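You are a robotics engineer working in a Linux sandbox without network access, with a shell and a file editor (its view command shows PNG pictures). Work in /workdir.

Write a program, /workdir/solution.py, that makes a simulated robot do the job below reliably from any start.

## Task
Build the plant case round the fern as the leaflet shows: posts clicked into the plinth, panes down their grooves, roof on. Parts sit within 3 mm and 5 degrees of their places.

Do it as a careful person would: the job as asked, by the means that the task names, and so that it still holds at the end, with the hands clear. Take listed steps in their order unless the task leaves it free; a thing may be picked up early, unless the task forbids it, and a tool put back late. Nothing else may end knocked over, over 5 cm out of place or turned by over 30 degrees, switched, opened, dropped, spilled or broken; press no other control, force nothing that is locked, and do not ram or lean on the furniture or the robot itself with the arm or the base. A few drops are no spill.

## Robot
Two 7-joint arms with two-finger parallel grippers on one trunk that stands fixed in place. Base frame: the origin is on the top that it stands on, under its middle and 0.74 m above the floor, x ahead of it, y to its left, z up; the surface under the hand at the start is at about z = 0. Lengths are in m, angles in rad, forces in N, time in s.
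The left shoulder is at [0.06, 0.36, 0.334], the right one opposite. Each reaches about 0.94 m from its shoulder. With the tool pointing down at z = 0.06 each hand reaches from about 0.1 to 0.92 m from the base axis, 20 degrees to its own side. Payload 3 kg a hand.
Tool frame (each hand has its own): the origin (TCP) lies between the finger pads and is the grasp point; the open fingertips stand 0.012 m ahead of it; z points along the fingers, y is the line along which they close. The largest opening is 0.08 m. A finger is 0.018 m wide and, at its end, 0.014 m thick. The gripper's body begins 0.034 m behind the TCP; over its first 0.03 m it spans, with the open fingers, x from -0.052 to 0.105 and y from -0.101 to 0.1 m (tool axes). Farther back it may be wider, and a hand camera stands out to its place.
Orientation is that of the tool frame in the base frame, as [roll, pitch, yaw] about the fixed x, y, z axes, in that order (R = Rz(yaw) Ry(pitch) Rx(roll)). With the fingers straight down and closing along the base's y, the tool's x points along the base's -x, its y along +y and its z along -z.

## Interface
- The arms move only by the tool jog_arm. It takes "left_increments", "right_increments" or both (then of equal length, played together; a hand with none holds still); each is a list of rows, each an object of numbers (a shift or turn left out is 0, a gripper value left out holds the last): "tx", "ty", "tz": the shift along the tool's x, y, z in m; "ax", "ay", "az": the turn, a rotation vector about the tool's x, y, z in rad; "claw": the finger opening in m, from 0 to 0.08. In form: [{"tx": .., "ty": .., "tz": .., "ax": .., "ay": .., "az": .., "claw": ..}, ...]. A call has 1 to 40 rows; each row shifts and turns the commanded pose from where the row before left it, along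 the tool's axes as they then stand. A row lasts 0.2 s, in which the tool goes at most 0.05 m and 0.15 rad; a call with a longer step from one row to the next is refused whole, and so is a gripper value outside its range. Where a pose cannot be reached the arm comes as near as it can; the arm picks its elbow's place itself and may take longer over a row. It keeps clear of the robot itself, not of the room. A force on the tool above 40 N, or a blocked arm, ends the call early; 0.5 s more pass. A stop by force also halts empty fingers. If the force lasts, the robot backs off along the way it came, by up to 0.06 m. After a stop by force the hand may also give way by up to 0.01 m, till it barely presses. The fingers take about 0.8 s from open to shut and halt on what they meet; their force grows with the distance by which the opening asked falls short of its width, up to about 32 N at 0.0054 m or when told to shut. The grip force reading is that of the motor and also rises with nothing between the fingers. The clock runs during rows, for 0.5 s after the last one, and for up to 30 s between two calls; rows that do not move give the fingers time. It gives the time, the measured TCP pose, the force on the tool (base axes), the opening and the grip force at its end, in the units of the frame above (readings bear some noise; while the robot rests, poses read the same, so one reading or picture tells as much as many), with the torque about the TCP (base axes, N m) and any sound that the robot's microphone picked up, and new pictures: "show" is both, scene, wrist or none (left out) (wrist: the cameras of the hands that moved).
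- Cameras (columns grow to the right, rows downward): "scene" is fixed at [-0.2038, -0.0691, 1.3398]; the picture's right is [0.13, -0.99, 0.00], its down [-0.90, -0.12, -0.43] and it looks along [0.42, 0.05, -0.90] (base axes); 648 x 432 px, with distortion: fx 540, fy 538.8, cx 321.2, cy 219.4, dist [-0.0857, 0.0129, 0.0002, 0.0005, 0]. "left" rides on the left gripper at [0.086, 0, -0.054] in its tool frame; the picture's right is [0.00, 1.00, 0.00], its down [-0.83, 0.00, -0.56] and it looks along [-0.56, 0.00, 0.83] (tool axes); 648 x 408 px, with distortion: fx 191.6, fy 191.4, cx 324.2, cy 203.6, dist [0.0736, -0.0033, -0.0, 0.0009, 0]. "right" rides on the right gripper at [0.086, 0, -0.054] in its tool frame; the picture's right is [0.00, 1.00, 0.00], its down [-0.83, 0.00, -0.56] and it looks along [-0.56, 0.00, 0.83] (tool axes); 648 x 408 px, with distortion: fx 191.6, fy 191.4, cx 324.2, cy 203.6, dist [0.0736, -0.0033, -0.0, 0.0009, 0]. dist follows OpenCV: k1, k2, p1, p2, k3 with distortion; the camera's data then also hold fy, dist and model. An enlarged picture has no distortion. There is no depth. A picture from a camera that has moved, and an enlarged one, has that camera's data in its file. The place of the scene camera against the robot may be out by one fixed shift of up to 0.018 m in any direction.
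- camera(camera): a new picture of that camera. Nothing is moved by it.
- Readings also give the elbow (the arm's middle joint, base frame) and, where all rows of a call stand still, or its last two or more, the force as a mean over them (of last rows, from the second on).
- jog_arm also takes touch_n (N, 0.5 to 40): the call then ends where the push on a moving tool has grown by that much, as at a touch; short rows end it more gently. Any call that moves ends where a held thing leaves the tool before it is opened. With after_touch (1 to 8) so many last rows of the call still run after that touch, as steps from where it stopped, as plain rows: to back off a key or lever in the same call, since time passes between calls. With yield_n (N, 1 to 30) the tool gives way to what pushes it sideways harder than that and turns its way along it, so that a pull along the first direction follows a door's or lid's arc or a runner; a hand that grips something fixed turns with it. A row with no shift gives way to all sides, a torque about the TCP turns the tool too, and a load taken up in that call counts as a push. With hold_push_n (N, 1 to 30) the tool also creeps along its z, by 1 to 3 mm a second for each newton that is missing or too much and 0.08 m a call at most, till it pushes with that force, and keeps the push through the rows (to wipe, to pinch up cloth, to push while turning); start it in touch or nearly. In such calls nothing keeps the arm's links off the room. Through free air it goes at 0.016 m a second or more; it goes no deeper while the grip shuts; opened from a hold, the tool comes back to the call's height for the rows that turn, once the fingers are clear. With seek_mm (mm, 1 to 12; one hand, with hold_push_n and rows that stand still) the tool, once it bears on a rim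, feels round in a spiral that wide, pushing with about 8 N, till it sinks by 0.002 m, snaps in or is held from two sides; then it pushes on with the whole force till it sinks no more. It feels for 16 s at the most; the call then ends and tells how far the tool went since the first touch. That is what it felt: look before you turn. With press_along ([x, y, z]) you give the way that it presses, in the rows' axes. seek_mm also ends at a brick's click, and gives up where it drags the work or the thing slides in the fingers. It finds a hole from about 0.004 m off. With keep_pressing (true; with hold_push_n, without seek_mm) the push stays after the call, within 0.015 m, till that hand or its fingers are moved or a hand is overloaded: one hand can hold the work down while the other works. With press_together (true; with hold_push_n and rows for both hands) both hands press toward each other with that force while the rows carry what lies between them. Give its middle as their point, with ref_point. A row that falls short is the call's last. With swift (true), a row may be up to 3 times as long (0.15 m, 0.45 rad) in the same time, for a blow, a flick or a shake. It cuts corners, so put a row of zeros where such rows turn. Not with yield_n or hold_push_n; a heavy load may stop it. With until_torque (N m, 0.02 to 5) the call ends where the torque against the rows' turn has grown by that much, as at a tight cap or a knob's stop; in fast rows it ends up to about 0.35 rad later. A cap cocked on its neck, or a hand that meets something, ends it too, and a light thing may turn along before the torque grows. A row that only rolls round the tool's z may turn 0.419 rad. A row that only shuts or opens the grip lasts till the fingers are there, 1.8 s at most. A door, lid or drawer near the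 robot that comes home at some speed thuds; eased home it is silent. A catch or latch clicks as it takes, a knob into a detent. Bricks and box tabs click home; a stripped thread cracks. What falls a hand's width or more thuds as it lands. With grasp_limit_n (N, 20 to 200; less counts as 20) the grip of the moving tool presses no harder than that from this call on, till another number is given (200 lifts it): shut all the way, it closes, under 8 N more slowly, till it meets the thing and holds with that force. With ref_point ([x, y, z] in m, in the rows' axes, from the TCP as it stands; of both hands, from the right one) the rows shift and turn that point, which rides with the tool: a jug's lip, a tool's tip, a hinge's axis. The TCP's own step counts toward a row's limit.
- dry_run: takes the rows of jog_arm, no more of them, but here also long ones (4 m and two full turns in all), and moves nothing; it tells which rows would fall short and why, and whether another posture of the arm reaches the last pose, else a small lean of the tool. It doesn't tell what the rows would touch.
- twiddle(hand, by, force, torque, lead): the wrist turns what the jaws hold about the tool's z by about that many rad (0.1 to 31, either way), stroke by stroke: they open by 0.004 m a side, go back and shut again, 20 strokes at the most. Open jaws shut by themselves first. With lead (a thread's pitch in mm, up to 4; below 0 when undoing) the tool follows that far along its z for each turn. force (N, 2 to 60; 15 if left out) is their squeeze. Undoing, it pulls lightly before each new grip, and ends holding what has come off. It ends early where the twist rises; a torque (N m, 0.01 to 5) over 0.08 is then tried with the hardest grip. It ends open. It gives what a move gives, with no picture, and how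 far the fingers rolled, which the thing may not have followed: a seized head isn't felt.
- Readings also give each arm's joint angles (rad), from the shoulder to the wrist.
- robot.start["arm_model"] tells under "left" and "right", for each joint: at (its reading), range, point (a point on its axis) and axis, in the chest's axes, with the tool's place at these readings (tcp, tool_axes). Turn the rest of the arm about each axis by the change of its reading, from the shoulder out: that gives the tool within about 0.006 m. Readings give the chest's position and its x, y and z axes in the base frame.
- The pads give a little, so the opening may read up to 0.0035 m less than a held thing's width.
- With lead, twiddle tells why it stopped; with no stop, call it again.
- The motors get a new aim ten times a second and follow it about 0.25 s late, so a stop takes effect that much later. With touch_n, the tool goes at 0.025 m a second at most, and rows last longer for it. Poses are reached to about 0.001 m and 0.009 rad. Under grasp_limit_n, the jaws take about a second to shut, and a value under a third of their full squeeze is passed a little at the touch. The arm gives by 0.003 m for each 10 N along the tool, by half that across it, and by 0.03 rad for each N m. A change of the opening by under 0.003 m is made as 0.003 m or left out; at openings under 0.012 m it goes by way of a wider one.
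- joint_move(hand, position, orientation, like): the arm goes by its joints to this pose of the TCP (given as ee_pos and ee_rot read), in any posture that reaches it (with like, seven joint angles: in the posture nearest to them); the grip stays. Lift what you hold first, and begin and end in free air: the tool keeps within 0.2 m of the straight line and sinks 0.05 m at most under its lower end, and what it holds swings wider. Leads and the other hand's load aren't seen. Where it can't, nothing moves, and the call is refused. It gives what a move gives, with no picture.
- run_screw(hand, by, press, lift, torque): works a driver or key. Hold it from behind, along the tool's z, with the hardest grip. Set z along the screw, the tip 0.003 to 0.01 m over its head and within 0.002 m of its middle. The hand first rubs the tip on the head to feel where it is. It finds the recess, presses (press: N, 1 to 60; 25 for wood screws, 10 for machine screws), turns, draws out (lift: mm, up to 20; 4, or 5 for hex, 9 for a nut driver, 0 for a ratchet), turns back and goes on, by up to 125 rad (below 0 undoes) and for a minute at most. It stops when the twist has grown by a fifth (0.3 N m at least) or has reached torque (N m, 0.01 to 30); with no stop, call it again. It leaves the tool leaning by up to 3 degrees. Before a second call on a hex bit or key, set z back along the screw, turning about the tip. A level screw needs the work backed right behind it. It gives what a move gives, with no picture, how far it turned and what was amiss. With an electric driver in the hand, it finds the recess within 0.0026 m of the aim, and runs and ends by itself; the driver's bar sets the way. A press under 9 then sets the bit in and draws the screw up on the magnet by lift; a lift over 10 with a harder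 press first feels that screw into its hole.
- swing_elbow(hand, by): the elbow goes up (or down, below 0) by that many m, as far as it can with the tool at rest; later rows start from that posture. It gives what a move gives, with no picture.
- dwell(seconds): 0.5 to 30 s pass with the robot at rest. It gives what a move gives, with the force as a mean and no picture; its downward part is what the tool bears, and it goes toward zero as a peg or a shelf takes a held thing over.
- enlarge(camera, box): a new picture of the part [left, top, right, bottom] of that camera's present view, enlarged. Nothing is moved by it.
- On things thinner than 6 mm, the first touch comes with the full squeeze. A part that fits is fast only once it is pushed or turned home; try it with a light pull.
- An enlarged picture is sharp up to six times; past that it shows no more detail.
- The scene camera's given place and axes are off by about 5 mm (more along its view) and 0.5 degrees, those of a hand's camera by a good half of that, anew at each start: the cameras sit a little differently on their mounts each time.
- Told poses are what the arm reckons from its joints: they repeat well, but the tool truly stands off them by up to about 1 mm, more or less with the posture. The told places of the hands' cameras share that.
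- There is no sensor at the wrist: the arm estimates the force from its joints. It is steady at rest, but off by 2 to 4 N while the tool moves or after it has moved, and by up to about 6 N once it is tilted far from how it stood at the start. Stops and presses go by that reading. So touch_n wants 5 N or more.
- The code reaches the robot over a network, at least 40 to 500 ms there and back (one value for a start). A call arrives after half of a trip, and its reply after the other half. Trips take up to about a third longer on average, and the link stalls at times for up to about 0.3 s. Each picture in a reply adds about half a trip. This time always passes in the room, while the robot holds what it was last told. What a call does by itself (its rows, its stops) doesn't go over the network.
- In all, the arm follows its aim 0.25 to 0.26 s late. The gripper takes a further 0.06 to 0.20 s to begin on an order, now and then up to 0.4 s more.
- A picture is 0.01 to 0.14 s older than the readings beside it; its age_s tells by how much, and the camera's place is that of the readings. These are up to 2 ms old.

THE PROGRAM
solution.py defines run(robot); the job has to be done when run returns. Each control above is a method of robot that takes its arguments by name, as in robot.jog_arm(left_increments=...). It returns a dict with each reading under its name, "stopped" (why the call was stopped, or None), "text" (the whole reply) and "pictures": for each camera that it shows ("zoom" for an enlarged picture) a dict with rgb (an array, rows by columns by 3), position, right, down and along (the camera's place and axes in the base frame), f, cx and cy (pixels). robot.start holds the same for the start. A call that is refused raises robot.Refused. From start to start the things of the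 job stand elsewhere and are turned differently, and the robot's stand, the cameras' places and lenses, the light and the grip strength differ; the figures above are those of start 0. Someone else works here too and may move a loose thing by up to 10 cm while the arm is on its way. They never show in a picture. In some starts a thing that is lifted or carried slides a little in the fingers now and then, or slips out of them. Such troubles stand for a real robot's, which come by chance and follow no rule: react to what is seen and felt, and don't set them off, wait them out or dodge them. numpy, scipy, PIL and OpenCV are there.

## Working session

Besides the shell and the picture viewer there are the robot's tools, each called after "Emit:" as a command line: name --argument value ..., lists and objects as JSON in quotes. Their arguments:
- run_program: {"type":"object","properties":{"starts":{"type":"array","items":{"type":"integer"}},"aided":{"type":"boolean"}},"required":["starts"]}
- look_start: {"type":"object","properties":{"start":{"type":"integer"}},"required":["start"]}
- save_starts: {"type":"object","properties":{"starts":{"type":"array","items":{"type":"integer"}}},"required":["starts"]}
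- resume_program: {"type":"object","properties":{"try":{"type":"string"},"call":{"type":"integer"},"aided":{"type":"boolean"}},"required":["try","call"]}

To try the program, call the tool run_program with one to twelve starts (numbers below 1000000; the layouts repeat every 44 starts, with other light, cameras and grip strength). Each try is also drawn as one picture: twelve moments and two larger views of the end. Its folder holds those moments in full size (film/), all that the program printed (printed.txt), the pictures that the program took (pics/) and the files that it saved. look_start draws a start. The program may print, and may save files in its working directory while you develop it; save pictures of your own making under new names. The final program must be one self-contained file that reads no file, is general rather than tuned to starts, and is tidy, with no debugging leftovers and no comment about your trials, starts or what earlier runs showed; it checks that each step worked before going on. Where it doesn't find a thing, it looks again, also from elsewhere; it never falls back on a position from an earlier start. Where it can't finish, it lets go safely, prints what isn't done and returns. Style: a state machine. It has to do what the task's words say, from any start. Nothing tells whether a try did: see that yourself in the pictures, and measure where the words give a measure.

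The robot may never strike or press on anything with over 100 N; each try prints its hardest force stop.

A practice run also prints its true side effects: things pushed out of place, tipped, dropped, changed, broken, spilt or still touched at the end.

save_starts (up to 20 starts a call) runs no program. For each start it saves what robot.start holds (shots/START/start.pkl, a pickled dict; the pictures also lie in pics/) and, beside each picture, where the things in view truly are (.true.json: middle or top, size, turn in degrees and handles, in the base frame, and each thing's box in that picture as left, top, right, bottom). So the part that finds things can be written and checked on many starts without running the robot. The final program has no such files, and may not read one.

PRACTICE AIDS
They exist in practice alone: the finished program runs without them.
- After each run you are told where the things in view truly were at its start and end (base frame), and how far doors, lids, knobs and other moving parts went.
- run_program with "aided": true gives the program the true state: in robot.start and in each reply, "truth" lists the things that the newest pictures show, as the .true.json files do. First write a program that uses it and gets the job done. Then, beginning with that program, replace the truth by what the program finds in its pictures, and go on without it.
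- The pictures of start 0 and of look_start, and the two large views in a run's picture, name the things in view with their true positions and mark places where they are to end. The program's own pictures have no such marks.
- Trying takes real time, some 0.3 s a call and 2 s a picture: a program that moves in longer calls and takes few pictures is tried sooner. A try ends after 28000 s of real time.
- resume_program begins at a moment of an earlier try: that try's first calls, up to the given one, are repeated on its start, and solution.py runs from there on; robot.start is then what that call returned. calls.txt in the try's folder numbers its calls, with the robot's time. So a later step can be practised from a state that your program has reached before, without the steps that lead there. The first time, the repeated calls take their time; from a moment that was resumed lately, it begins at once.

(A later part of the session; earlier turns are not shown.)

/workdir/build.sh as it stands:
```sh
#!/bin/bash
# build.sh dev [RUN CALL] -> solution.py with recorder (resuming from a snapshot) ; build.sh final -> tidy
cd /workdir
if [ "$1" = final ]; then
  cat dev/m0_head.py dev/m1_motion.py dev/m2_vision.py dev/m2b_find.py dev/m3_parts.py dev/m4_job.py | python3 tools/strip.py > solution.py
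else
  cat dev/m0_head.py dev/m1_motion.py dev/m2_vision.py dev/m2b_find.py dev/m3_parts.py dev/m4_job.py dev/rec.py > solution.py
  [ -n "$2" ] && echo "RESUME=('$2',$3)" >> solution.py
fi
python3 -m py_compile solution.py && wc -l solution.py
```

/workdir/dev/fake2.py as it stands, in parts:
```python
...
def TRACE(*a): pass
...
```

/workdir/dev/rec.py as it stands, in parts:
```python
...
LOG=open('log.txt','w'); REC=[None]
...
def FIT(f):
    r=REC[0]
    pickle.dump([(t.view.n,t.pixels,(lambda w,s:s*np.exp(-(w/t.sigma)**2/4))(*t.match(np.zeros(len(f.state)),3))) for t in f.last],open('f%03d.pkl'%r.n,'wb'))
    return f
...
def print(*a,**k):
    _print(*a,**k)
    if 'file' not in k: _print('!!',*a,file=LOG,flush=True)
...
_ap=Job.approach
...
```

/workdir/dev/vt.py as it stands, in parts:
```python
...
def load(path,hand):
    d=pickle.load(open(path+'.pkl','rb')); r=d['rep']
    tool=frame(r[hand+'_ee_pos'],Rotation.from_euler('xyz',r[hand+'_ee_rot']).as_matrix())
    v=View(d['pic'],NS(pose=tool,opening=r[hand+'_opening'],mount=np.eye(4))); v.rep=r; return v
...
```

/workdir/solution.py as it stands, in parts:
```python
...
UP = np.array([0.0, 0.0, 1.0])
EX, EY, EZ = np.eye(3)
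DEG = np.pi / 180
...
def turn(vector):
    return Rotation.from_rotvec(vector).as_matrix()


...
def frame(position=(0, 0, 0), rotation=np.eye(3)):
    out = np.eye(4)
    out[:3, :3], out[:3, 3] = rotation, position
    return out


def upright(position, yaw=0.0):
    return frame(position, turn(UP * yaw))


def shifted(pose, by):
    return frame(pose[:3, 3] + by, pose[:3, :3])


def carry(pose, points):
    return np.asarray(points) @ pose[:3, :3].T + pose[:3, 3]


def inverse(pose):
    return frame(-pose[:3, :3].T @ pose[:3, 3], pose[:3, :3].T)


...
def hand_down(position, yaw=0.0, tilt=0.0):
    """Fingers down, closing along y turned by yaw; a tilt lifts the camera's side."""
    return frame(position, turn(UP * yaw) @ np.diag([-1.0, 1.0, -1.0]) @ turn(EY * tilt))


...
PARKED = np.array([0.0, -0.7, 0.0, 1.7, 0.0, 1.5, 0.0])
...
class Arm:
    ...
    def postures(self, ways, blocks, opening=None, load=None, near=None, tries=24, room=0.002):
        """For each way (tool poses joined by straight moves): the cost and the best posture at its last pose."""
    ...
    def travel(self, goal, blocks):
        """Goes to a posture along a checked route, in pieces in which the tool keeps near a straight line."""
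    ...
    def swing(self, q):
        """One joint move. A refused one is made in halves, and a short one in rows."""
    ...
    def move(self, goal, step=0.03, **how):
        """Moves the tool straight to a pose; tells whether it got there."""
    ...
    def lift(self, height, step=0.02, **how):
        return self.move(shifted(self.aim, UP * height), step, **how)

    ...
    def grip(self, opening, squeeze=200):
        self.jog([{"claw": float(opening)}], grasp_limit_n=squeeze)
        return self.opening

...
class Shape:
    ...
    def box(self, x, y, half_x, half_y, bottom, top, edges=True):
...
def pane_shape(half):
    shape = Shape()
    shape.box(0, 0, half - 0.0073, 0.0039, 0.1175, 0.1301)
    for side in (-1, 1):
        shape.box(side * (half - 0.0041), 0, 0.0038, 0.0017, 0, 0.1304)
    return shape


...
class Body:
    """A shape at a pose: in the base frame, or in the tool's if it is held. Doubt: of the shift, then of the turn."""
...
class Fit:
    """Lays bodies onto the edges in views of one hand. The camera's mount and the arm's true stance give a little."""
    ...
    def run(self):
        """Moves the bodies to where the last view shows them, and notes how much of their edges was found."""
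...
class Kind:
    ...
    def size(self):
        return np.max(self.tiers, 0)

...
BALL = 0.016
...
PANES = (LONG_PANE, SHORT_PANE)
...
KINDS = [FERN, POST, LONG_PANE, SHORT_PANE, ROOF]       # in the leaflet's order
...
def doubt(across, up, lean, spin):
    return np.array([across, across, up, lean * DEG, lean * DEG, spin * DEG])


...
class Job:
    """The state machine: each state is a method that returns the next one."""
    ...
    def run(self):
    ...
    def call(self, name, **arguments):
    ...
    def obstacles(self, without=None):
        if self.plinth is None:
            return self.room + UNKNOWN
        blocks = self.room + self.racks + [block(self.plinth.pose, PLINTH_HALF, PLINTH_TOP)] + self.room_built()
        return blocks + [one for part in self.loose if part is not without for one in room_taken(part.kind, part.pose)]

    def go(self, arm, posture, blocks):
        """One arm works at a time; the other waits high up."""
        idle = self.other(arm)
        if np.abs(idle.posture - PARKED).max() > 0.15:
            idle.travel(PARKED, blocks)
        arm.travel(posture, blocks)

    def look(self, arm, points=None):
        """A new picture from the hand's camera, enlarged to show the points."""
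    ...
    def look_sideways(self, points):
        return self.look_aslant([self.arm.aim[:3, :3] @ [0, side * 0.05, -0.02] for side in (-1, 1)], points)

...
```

```bash
cd /workdir && grep -n "def pane_shape" -A22 dev/m2_vision.py; cat dev/m2b_find.py; nproc; free -g | head -2
```

```text
118:def pane_shape(half):
119-    shape = Shape()
120-    shape.box(0, 0, half - 0.0073, 0.0039, 0.1175, 0.1301)
121-    for side in (-1, 1):
122-        shape.box(side * (half - 0.0041), 0, 0.0038, 0.0017, 0, 0.1304)
123-    return shape
124-
125-
126-def roof_shape():
127-    shape = Shape()
128-    shape.box(0, 0, *ROOF_HALF, 0, 0.011)
129-    for a, b in CORNERS:
130-        shape.rod((0.0857 * a, 0.0657 * b, 0.0121), (0.028 * a, 0, 0.0485), 0.002, 0.002)
131-    for side in (-1, 1):
132-        shape.line([(x, 0.0039 * side, 0.049) for x in (-0.026, 0.026)])
133-    shape.drum(0.056, 0.011, 0.076, 0.011, edges=False)
134-    return shape
135-
136-
137-def gripper_shape(opening):
138-    shape = Shape()
139-    shape.box(0, 0, 0.023, 0.11, -0.15, -0.031, edges=False)
140-    for side in (-1, 1):

# ---------------------------------------------------------------- finding things by their colours

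GREEN, CLAY, LEAF, BRASS, WARM, DARK, PAPER, WEIGHT = range(8)
CELL = 0.003
CARVE = 0.1             # green counts by its harmonic mean, so one view that misses it carves it away
BENCH = np.array([[-0.26, -0.72], [0.78, 0.75]])


def ramp(value, low, high):
    return np.clip((value - low) / (high - low), 0, 1)


def colour_layers(view):
    """How much each pixel looks like each material, times what the pixel counts for."""
    level = np.log(cv2.GaussianBlur(view.rgb, (0, 0), 0.7) + 10)
    level -= np.median(level[::4, ::4].reshape(-1, 3), 0)
    red, blue, light = level[..., 0] - level[..., 1], level[..., 2] - level[..., 1], level[..., 1]
    grid = np.mgrid[2:view.size[0]:4, 2:view.size[1]:4].T
    rays = cv2.undistortPoints(((grid - view.centre) / view.focal).reshape(-1, 1, 2), np.eye(3), view.lens)[:, 0]
    camera = inverse(view.tool) @ view.camera
    free = ~view.gripper.hides(camera[:3, 3], carry(camera, np.c_[rays, np.ones(len(rays))]))
    weight = cv2.resize(cv2.erode(free.reshape(grid.shape[:2]).astype(np.float32), None), tuple(view.size))
    layers = [ramp(-red - 0.65 * blue - 0.14 * np.minimum(light, 0), 0.07, 0.17) * ramp(blue, -0.45, -0.3),
              ramp(red, 0.22, 0.34) * ramp(blue, -0.6, -0.4),
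              ramp(-red, 0.1, 0.25) * ramp(-blue, 0.2, 0.35),
              ramp(-blue, 0.3, 0.55) * ramp(red, -0.05, 0.05),
              ramp(red - blue, -0.08, 0.25),
              ramp(-light, 0.3, 1.0),
              ramp(light - cv2.GaussianBlur(light, (0, 0), 25), 0.0, 0.2) * ramp(red - blue, 0.25, 0.15),
              np.ones_like(red)]
    layers = np.dstack(layers).astype(np.float32)
    layers[..., GREEN] = 1 / (layers[..., GREEN] + CARVE)
    return layers * weight[..., None]


def full_score(marks):
    return 255 * np.maximum(marks[:, 4], 0).sum()


class Survey:
    """Several wide views, projected onto level sheets above the bench, on which things are sought by their marks."""

    def __init__(self, views):
        self.views, self.layers, self.sheets = views, [colour_layers(view) for view in views], {}
        self.grid = np.moveaxis(np.mgrid[BENCH[0, 0]:BENCH[1, 0]:CELL, BENCH[0, 1]:BENCH[1, 1]:CELL], 0, 2)

    def sheet(self, level):
        if level not in self.sheets:
            points = np.dstack([self.grid, np.full(self.grid.shape[:2], level * 0.005)]).astype(np.float32)
            total = 0
            for view, layers in zip(self.views, self.layers):
                local = carry(inverse(view.camera).astype(np.float32), points)
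                pixels = view.pixels(local)
                nearness = (0.3 / np.linalg.norm(local, axis=2, keepdims=True)) ** 2
                total = total + np.dstack([pick_pixels(half, pixels) for half in np.dsplit(layers, 2)]) * nearness
            sheet = np.moveaxis(total / (total[..., WEIGHT:] + 0.03), 2, 0).astype(np.float32, order="C")
            sheet[GREEN] = 1 / (sheet[GREEN] + (1 - sheet[WEIGHT]) * 2) - CARVE
            self.sheets[level] = np.round(np.clip(sheet[:WEIGHT], 0, 1) * 255).astype(np.uint8)
        return self.sheets[level]

    def nearest_views(self, point):
        views = [view for view in self.views if view.covers(view.pixels(carry(inverse(view.camera), point)), 20)]
        return sorted(views, key=lambda view: np.linalg.norm(view.camera[:3, 3] - point))[:3]

    def score(self, marks, pose):
        """How well the marks show at one pose."""
        total = 0.0
        for point, (material, weight) in zip(carry(pose, marks[:, :3]), marks[:, 3:]):
            i, j = np.clip(np.round((point[:2] - BENCH[0]) / CELL).astype(int), 0, np.array(self.grid.shape[:2]) - 1)
            total += weight * self.sheet(round(point[2] / 0.005))[int(material)][i, j]
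        return total / full_score(marks)

    def find(self, marks, rests, count=1, taken=()):
        """The best (score, pose) pairs for marks (x, y, z, material, weight) among the rests, anywhere on the bench."""
        border = 45
        rows, columns = np.array(self.grid.shape[:2]) - 2 * border
        best, which = np.full((rows, columns), -np.inf, np.float32), np.zeros((rows, columns), int)
        for k, rest in enumerate(rests):
            score = np.zeros((rows, columns), np.float32)
            for (x, y, z), (material, weight) in zip(carry(rest, marks[:, :3]), marks[:, 3:]):
                i, j = border + round(x / CELL), border + round(y / CELL)
                sheet = self.sheet(round(z / 0.005))[int(material)]
                score += np.multiply(sheet[i:i + rows, j:j + columns], weight, dtype=np.float32)
            which[score > best] = k
            best = np.maximum(best, score)
        places = np.dstack([self.grid[border:-border, border:-border], np.zeros((rows, columns))])
        if len(taken):
            best[block_distance(places + 0.001 * UP, taken) <= 0] = -np.inf
        found = []
        for _ in range(count if rests else 0):
            at = np.unravel_index(np.argmax(best), best.shape)
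            found.append((best[at] / full_score(marks), shifted(rests[which[at]], places[at])))
            best[np.linalg.norm(places - places[at], axis=2) < 0.03] = -np.inf
        return found


def spots(material, weight, points):
    """Marks at these points that share one weight."""
    return np.array([(*point, material, weight / len(points)) for point in points])


def round_about(radius, z, count=8, x=0.0, y=0.0):
    return [(x + radius * np.cos(a), y + radius * np.sin(a), z) for a in np.arange(count) * 2 * np.pi / count]


def turned(rest, period, step):
    return [upright((0, 0, 0), yaw * DEG) @ rest for yaw in np.arange(0, period, step)]


PLINTH_MARKS = np.vstack([
    spots(WARM, 1, round_about(0.0273, 0.029, 12)),
    spots(WARM, -1, round_about(0.04, PLINTH_TOP) + [(0.06 * a, 0.045 * b, PLINTH_TOP) for a, b in CORNERS]),
    spots(DARK, 1, [(*SOCKET * corner, PLINTH_TOP) for corner in CORNERS]),
    spots(DARK, -1, [(*(SOCKET - back) * corner, PLINTH_TOP) for corner in CORNERS for back in 0.016 * np.eye(2)])])
FERN_MARKS = np.vstack([
    spots(CLAY, 2, [point for z in (0.008, 0.022, 0.036) for point in round_about(0.016, z, 6)]),
    spots(CLAY, -1.5, round_about(0.04, 0.025) + [(0, 0, -0.02), (0, 0, 0.075)]),
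    spots(LEAF, 1, [(0, 0, z) for z in (0.07, 0.08, 0.09)])])
POST_MARKS = np.vstack([
    spots(GREEN, 1, [(0, 0, z) for z in (0.03, 0.06, 0.09, 0.12)]),
    spots(GREEN, 1, round_about(0.006, 0.148, 4)),
    spots(GREEN, -1.5, round_about(0.021, 0.148) + round_about(0.021, 0.1, 4) + [(0, 0, 0.175)])])
ROOF_MARKS = np.vstack([
    spots(GREEN, 2, [(x, 0.067 * b, 0.011) for x in np.linspace(-0.085, 0.085, 5) for b in (-1, 1)]
          + [(0.087 * a, y, 0.011) for y in (-0.035, 0, 0.035) for a in (-1, 1)]),
    spots(GREEN, -2, [(x, y * b, 0.011) for x in (-0.05, 0, 0.05) for y in (0.045, 0.084) for b in (-1, 1)]
          + [(x * a, y, 0.011) for y in (-0.03, 0.03) for x in (0.062, 0.104) for a in (-1, 1)]),
    spots(BRASS, 1, round_about(0.004, 0.066, 4))])
LEAFLET_HALF, LEAFLET_SLOPE = 0.21, 0.51
LEAFLET_MARKS = np.vstack([
    spots(PAPER, 1, [(0.004, y, 0.008) for y in np.linspace(-0.13, 0.13, 9)]),
    spots(PAPER, -1, [(-0.012, y, 0.0) for y in np.linspace(-0.13, 0.13, 9)])])
LEAFLET_ENDS = np.vstack([
    spots(PAPER, inside, [(0.004 + LEAFLET_SLOPE * z, side * (LEAFLET_HALF - inside * off), z)
                          for side, off, z in product((-1, 1), (0.005, 0.011), np.linspace(0.01, 0.13, 5))])
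    for inside in (1, -1)])


def pane_marks(half):
    rail = np.linspace(-half + 0.01, half - 0.01, 7)
    return np.vstack([
        spots(GREEN, 1, [(x, 0, 0.127) for x in rail]),
        spots(GREEN, 1, [(side * (half - 0.005), 0, z) for side in (-1, 1) for z in (0.04, 0.07, 0.1)]),
        spots(GREEN, -0.7, [(x, y, 0.131) for x in rail[1::2] for y in (-0.013, 0.013)]),
        spots(GREEN, -0.7, [(side * (half + 0.008), 0, z) for side in (-1, 1) for z in (0.1, 0.127)]),
        spots(GREEN, -0.3, [(x, 0, 0.07) for x in rail[2:5]])])
2
               total        used        free      shared  buff/cache   available
Mem:               3           0           3           0           0           3
```

```bash
cd /workdir && python3 - <<'E'
import pickle,glob
f=sorted(glob.glob('runs/037_start139/v*.pkl'))[-20]
d=pickle.load(open(f,'rb'))
for t in d['rep']['truth'][:6]: print(t)
E
sed -n 1,117p dev/m2_vision.py | grep -n "def \|^class \|^[A-Z_]* =" ; sed -n 137,330p dev/m2_vision.py; cat dev/fake2.py
```

```text
{'name': 'slate plinth', 'centre': [0.389, -0.081, 0.015], 'size': [0.194, 0.154, 0.03], 'yaw': 163.0, 'tilt': 0, 'foot_top_z': [0.0, 0.03]}
{'name': 'potted button fern', 'centre': [0.39, -0.082, 0.073], 'size': [0.055, 0.055, 0.101], 'yaw': 25.0, 'tilt': 0, 'foot_top_z': [0.022, 0.123]}
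{'name': 'long pane', 'centre': [0.406, -0.024, 0.088], 'size': [0.149, 0.008, 0.131], 'yaw': -17.0, 'tilt': 0, 'foot_top_z': [0.022, 0.153]}
{'name': 'short pane', 'centre': [0.463, -0.113, 0.238], 'size': [0.109, 0.008, 0.131], 'yaw': -107.0, 'tilt': 0, 'foot_top_z': [0.172, 0.304]}
{'name': 'short pane', 'centre': [0.378, -0.375, 0.075], 'size': [0.109, 0.008, 0.131], 'yaw': -90.0, 'tilt': 1, 'foot_top_z': [0.009, 0.14]}
{'name': 'long pane', 'centre': [0.372, -0.139, 0.088], 'size': [0.149, 0.008, 0.131], 'yaw': -17.0, 'tilt': 0, 'foot_top_z': [0.022, 0.153]}
4:class Shape:
7:    def __init__(self):
10:    def line(self, points):
14:    def square(self, x, y, half_x, half_y, z):
17:    def circle(self, radius, z):
21:    def box(self, x, y, half_x, half_y, bottom, top, edges=True):
30:    def drum(self, bottom, low_radius, top, high_radius, edges=True):
40:    def rod(self, a, b, radius_a, radius_b):
43:    def add(self, other, pose, edges=True):
51:    def outline(self, eye):
64:    def hides(self, eye, points):
73:CORNERS = [(1, 1), (-1, 1), (-1, -1), (1, -1)]
75:SOCKET = np.array([0.08, 0.06])
77:ROOF_HALF = (0.0937, 0.0737)
80:def plinth_shape():
90:def fern_shape():
101:def peg_shape():
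107:def post_shape():
def gripper_shape(opening):
    shape = Shape()
    shape.box(0, 0, 0.023, 0.11, -0.15, -0.031, edges=False)
    for side in (-1, 1):
        shape.box(0, side * (opening / 2 + 0.007), 0.0115, 0.0085, -0.04, 0.0135, edges=False)
        shape.box(0, side * (opening / 2 + 0.014), 0.013, 0.012, -0.04, -0.006, edges=False)
        shape.box(0, side * (opening / 2 + 0.017), 0.013, 0.015, -0.04, -0.018, edges=False)
    return shape


class Body:
    """A shape at a pose: in the base frame, or in the tool's if it is held. Doubt: of the shift, then of the turn."""

    def __init__(self, shape, pose, doubt=None, held=False):
        self.shape, self.pose, self.doubt, self.held = shape, pose, doubt, held
        self.support = self.seen = 0.0


# ---------------------------------------------------------------- pictures

def nudge(change, pivot=np.zeros(3)):
    """The small motion (shift, turn) about a pivot, as a pose."""
    rotation = turn(change[3:])
    return frame(change[:3] + pivot - rotation @ pivot, rotation)


def motion_rates(levers):
    """How points at these levers move with a small shift and turn: (points, 3, 6)."""
    return np.concatenate([np.tile(np.eye(3), (len(levers), 1, 1)),
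                           np.cross(np.eye(3), levers[:, None]).transpose(0, 2, 1)], 2)


def pick_pixels(image, pixels):
    pixels = np.asarray(pixels, np.float32)
    return cv2.remap(image, pixels[..., 0], pixels[..., 1], cv2.INTER_LINEAR)


class View:
    """A picture of a hand's camera, with the tool's pose and opening at that time."""

    def __init__(self, picture, arm):
        self.rgb, self.arm = picture["rgb"].astype(np.float32), arm
        self.tool, self.gripper = arm.pose, gripper_shape(arm.opening)
        axes = np.array([picture["right"], picture["down"], picture["along"]]).T
        self.told = frame(picture["position"], turn(turn_of(axes)))
        self.focal = np.array([picture["f"], picture.get("fy") or picture["f"]])
        self.centre = np.array([picture["cx"], picture["cy"]]) - 0.5
        self.lens = np.zeros(5) if picture.get("dist") is None else np.array(picture["dist"])
        self.size = np.array(self.rgb.shape[1::-1])
        smooth = cv2.GaussianBlur(self.rgb, (0, 0), 0.9)
        slope = cv2.Scharr(smooth, -1, 1, 0) / 32 + 1j * cv2.Scharr(smooth, -1, 0, 1) / 32
        double = (slope ** 2).mean(2)
        self.grain = 0.8 + 2.5 * np.sqrt(np.median(np.abs(double)))
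        self.contrast = np.dstack([double.real, double.imag]).astype(np.float32)
        self.edginess = self.contrast / (np.abs(double) + (1.5 * self.grain) ** 2)[..., None].astype(np.float32)

    @property
    def camera(self):
        return self.told @ self.arm.mount

    def pixels(self, points):
        """Where points, given in the camera's frame, show in the picture."""
        x, y = np.moveaxis(points[..., :2] / np.maximum(points[..., 2:], 1e-3), -1, 0)
        k1, k2, p1, p2, k3 = self.lens
        square = np.minimum(x * x + y * y, 6)
        gain = 1 + square * (k1 + square * (k2 + square * k3))
        return np.stack([x * gain + 2 * p1 * x * y + p2 * (square + 2 * x * x),
                         y * gain + 2 * p2 * x * y + p1 * (square + 2 * y * y)], -1) * self.focal + self.centre

    def covers(self, pixels, margin=4):
        return ((pixels > margin) & (pixels < self.size - 1 - margin)).all(-1)


# ---------------------------------------------------------------- fitting shapes to pictures

MOUNT_UNKNOWN = np.array([0.003] * 3 + [0.006] * 3)
MOUNT_KNOWN = np.array([0.0002] * 3 + [0.001] * 3)
STANCE_DOUBT = np.array([0.0005] * 3 + [0.001] * 3)


class Trace:
    """The visible edge points of one body in one view, and how they move with the unknowns of a fit."""

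    def __init__(self, fit, view, body):
        self.view, self.body = view, body
        camera, pose = fit.camera(view), fit.placed(view, body)
        local = inverse(camera) @ pose
        edges = body.shape.outline(inverse(local)[:3, 3])
        ends = carry(local, edges)
        length = np.linalg.norm(np.diff(view.pixels(ends), axis=1)[:, 0], axis=1)
        counts = np.clip(length / 5, 1, 150).astype(int)
        edge = np.repeat(np.arange(len(edges)), counts)
        share = (np.arange(len(edge)) - np.repeat(np.cumsum(counts) - counts, counts) + 0.5) / counts[edge]
        points = ends[edge, 0] + share[:, None] * (ends[edge, 1] - ends[edge, 0])
        keep = view.covers(view.pixels(points)) & (points[:, 2] > 0.02)
        for shape, place in [(view.gripper, view.tool)] + [(b.shape, fit.placed(view, b)) for b in fit.bodies + fit.others]:
            back = inverse(place) @ camera
            keep[keep] = ~shape.hides(back[:3, 3], carry(back, points[keep]))
        points, edge = points[keep], edge[keep]
        self.pixels = view.pixels(points)
        lens = np.stack([view.pixels(points + 1e-5 * axis) - self.pixels for axis in np.eye(3)], 2) / 1e-5
        along = (lens @ unit(ends[edge, 1] - ends[edge, 0])[..., None])[..., 0]
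        self.normals = unit(along[:, ::-1] * [1, -1] + 1e-9)
        self.double = np.c_[self.normals[:, 0] ** 2 - self.normals[:, 1] ** 2, 2 * self.normals.prod(1)]
        self.scale = np.linalg.norm((self.normals[:, None] @ lens)[:, 0], axis=1)
        self.sigma = np.hypot(0.4, 0.00022 * self.scale)
        shown = np.bincount(edge, minlength=len(edges))[edge]
        self.weight = np.minimum(length / counts, 5)[edge] / 30 / np.sqrt(np.maximum(1, shown / 6))
        self.rates = np.zeros((len(points), 2, fit.state.size))
        self.rates[..., :6] = -lens @ motion_rates(points)
        parent = view.tool if body.held else np.eye(4)
        moved = [(fit.slot[body], parent, fit.pivot(body))]
        for slot, axes, pivot in moved + ([] if body.held else [(fit.slot[view], parent, view.tool[:3, 3])]):
            to_camera = inverse(camera) @ axes
            levers = carry(inverse(to_camera), points) - pivot
            self.rates[..., 6 * slot:6 * slot + 6] = lens @ to_camera[:3, :3] @ motion_rates(levers)

    def scores(self, changes, blur):
        """How well the edges lie on the picture's after each of the changes."""
        some = slice(None, None, 1 + len(self.pixels) // 250)
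        image = cv2.GaussianBlur(self.view.edginess, (0, 0), float(np.clip(blur * np.median(self.scale), 0.5, 12)))
        pixels = self.pixels[some] + np.moveaxis(self.rates[some] @ changes.T, 2, 0)
        return (pick_pixels(image, pixels) * self.double[some]).sum(2) @ self.weight[some] * some.step

    def match(self, change, reach):
        """For each point: the way along its normal to the nearest edge in the picture, and how sure that is."""
        steps = np.linspace(-1, 1, 25)[None] * (reach * self.sigma[:, None] + 0.8)
        start = self.pixels + self.rates @ change
        spots = start[:, None] + steps[..., None] * self.normals[:, None]
        power = (pick_pixels(self.view.contrast, spots) * self.double[:, None]).sum(2)
        strength = np.sqrt(np.maximum(power, 0))
        before, middle, after = strength[:, :-2], strength[:, 1:-1], strength[:, 2:]
        sure = middle ** 2 / (middle ** 2 + (1.5 * self.view.grain) ** 2) * ((middle > before) & (middle >= after))
        best = np.argmax(sure * np.sqrt(middle) * np.exp(-2.5 * np.linspace(-1, 1, 25)[1:-1] ** 2), 1)
        rows = np.arange(len(best))
        a, b, c = before[rows, best], middle[rows, best], after[rows, best]
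        fine = np.clip(0.5 * (a - c) / np.minimum(a - 2 * b + c, -1e-6), -0.5, 0.5) * (steps[:, 1] - steps[:, 0])
        return steps[rows, best + 1] + fine + ((start - self.pixels) * self.normals).sum(1), sure[rows, best]


class Fit:
    """Lays bodies onto the edges in views of one hand. The camera's mount and the arm's true stance give a little."""

    def __init__(self, views, bodies, others=(), mount_doubt=MOUNT_KNOWN):
        self.views, self.bodies, self.others = views, list(bodies), list(others)
        self.slot, doubts = {}, [mount_doubt]
        for k, view in enumerate(views):
            if k == 0 or gap(view.tool, views[k - 1].tool)[0] > 0.03:
                doubts.append(STANCE_DOUBT)
            self.slot[view] = len(doubts) - 1
        for body in self.bodies:
            self.slot[body] = len(doubts)
            doubts.append(np.maximum(body.doubt, 1e-6))
        self.doubt = np.concatenate(doubts)
        self.state = np.zeros(len(self.doubt))
        self.random = np.random.default_rng(0)

    def part(self, key):
        return self.state.reshape(-1, 6)[self.slot[key]] if key in self.slot else np.zeros(6)

    @property
    def mount_change(self):
        return nudge(self.state[:6])

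    def camera(self, view):
        return view.camera @ self.mount_change

    def pivot(self, body):
        middle = np.zeros(3) if body.held else carry(body.pose, body.shape.edges.mean((0, 1)))
        return middle + self.part(body)[:3]

    def own(self, body):
        return nudge(self.part(body), self.pivot(body) - self.part(body)[:3]) @ body.pose

    def placed(self, view, body):
        """The body's pose in the base frame, as the arm reckons it in this view."""
        return (view.tool if body.held else nudge(self.part(view), view.tool[:3, 3])) @ self.own(body)

    def traces(self):
        traces = [Trace(self, view, body) for view in self.views for body in self.bodies]
        return [trace for trace in traces if len(trace.pixels) > 3]

    def search(self, traces):
        """The change of the unknowns, within their doubts, that lays these traces best onto edges."""
        spread = np.median(np.concatenate([np.linalg.norm(t.rates * self.doubt, axis=(1, 2)) / t.scale for t in traces]))
        best = np.zeros((1, len(self.doubt)))
        for width, keep in ((1.2, 24), (0.3, 8), (0.1, 1)):
            draws = self.random.normal(size=(2400 // len(best), len(best), len(self.doubt))) * width
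            draws[0] = 0
            draws = (best + draws).reshape(-1, len(self.doubt))
            score = sum(trace.scores(draws * self.doubt, spread * width / 7) for trace in traces)
            best = draws[np.argsort(-score * np.exp(-0.002 * (draws ** 2).sum(1)))[:keep]]
        return best[0] * self.doubt

import pickle,time,sys,json
for m in ('m0_head','m1_motion','m2_vision','m2b_find','m3_parts','m4_job'): exec(open('/workdir/dev/%s.py'%m).read())
np.set_printoptions(precision=3,suppress=True,linewidth=170)
from types import SimpleNamespace as NS
def TRACE(*a): pass
NM={'potted button fern':FERN,'corner post':POST,'hipped roof':ROOF,'long pane':LONG_PANE,'short pane':SHORT_PANE}
def truth(i):
    th={}
    for c in ['scene','left','right']:
        for t in json.load(open(f'/workdir/shots/{i}/pics/000_{c}.true.json'))['things']:
            th.setdefault(t['name'],{})[tuple(t['centre'])]=t
    return {k:list(v.values()) for k,v in th.items()}
def fakejob(i):
    j=Job(NS(start=pickle.load(open(f'/workdir/shots/{i}/start.pkl','rb')))); th=truth(i); j.th=th
    for a in j.arms: j.reply[a.hand+'_joint angles']=PARKED.tolist()
    tp=lambda t: upright([*t['centre'][:2],t['foot_top_z'][0]],t['yaw']*DEG)
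    j.plinth=Body(plinth_shape(),tp(th['slate plinth'][0])); l=th['case leaflet'][0]['centre']
    j.leaflet=leaflet_blocks(l[0]-.093,l[1],LEAFLET_HALF+.02); b=th['long pane']; j.row=np.array([max(t["centre"][0] for t in b)-.0825,b[0]["centre"][1]])
    for n,k in NM.items():
        for t in th.get(n,[]):
            pose=tp(t)
            if k is FERN and t['tilt']>30: pose=upright(t['centre'],(t['yaw']-90)*DEG)@frame(rotation=turn(EY*t['tilt']*DEG))@frame(-EZ*.0505)
            j.loose.append(Part(k,pose))
    j.racks=[block(p.pose,*RACKS[p.kind]) for p in j.loose if p.kind in RACKS]; j.boards=[board_under([p for p in j.loose if p.kind in kinds],beyond) for kinds,beyond in BOARD_BEYOND.items() if any(p.kind in kinds for p in j.loose)]
    return j
```

```bash
cd /workdir
cat > dev/exP1.py <<'E'

# experiment: drop a pane at once, find it by the truth, pinch the rail
def lying_shape(half):
    shape = pane_shape(half); shape.box(0,0,half-0.008,0.0017,0,0.0076); return shape
def _hash(r): return int(abs(sum(r.start['left_ee_pos']))*1e4)+int(r.start['pictures']['scene']['rgb'].sum())%1000
def approach(j):
    r=j.robot
    if not hasattr(j,'drop'):
        g=np.random.default_rng(_hash(r)); j.K=PANES[g.integers(2)]
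        j.drop=dict(kind=j.K.name,nth=0,frac=g.uniform(.15,.8)); print(j.drop)
        KINDS.remove(j.K); KINDS.insert(0,j.K)
    if not j.drop.get('done'): return _ap(j)
    return j.pinch
Job.approach=approach
def tr(j):
    r=j.robot; j.call('camera',camera='scene'); T=[t for t in r.last['truth'] if t['name']==j.K.name]
    t=max(T,key=lambda t:t['tilt']+100*(t['centre'][2]>.1)); print('  truth',t,file=LOG,flush=True); return t
def pinch(j):
    r=j.robot; K=j.K
    for a in j.arms: a.travel(PARKED,j.obstacles())
    t=tr(j)
    if t['tilt']<30: print('stands'); return None
    c=np.array(t['centre']); cands=[upright(c,t['yaw']*DEG)@frame(rotation=turn(EX*s*t['tilt']*DEG))@frame(-EZ*.0655) for s in(1,-1)]
    ways=[[hand_down(c*[1,1,0]+UP*.19-.04*turn(UP*y*DEG)@-EX,y*DEG)] for y in range(0,360,30)]
    best=min(((a,*a.postures(ways,j.obstacles(),.03)) for a in j.arms),key=lambda x:x[1].min()); arm=j.arm=best[0]
    arm.grip(.03); j.go(arm,best[2][best[1].argmin()],j.obstacles())
    pts=carry(cands[0],K.corners*1.2); views=j.look_sideways(pts)+[j.look(arm,pts)]
    B=[Body(lying_shape(K.size[0]),p) for p in cands]
    for b in B:
        for s in(1,.4): b.doubt=s*doubt(.003,.003,4,3); FIT(Fit(views,[b]).run())
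        TRACE('cand',b)
    P=max(B,key=lambda b:b.support).pose
    if P[2,1]<0: P=P@upright((0,0,0),np.pi)
    tools=[P@frame([x,.0142,.124],np.c_[EX*s,EZ*s,-EY]) for s in(1,-1) for x in(0,)]
    ways=[[shifted(t,UP*.1),t,t@frame(-EZ*.03)] for t in tools]
    best=min(((a,*a.postures(ways,j.obstacles(),.03,tries=96,room=-.002)) for a in j.arms),key=lambda x:x[1].min())
    if np.isinf(best[1].min()): print('no pinch way'); return None
    arm=j.arm=best[0]; k=best[1].argmin(); tool=tools[k]; arm.grip(.028); j.go(arm,best[2][k],j.obstacles())
    j.look(arm); TRACE('tool',tool)
    arm.move(tool@frame(-EZ*.006),.01,touch_n=8); arm.move(tool@frame(EZ*.012),.002,touch_n=5)
    TRACE('touch at',inverse(tool)@arm.pose); j.look(arm)
    w=arm.grip(0.0); TRACE('width',w); j.look(arm); tr(j)
    arm.lift(.03,.005); j.look(arm); tr(j); arm.lift(.07,.0125); j.look(arm); tr(j); print('after lift',arm.opening,tr(j))
    if arm.opening<.005: return None
    j.call('dwell',seconds=3)
    arm.load=np.c_[carry(inverse(tool)@P,K.balls),np.full(len(K.balls),BALL)]
    arm.travel(PARKED,j.obstacles()); j.look(arm); print('parked',arm.opening,tr(j))
    q=PARKED+[0,.2,0,0,0,.6,1.5]; arm.swing(q); j.look(arm); arm.swing(PARKED); j.look(arm); print('swung',arm.opening,tr(j))
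    return None
Job.pinch=pinch
E
./build.sh dev && cat dev/exP1.py >> solution.py && python3 -m py_compile solution.py
```

```text
2097 solution.py
```

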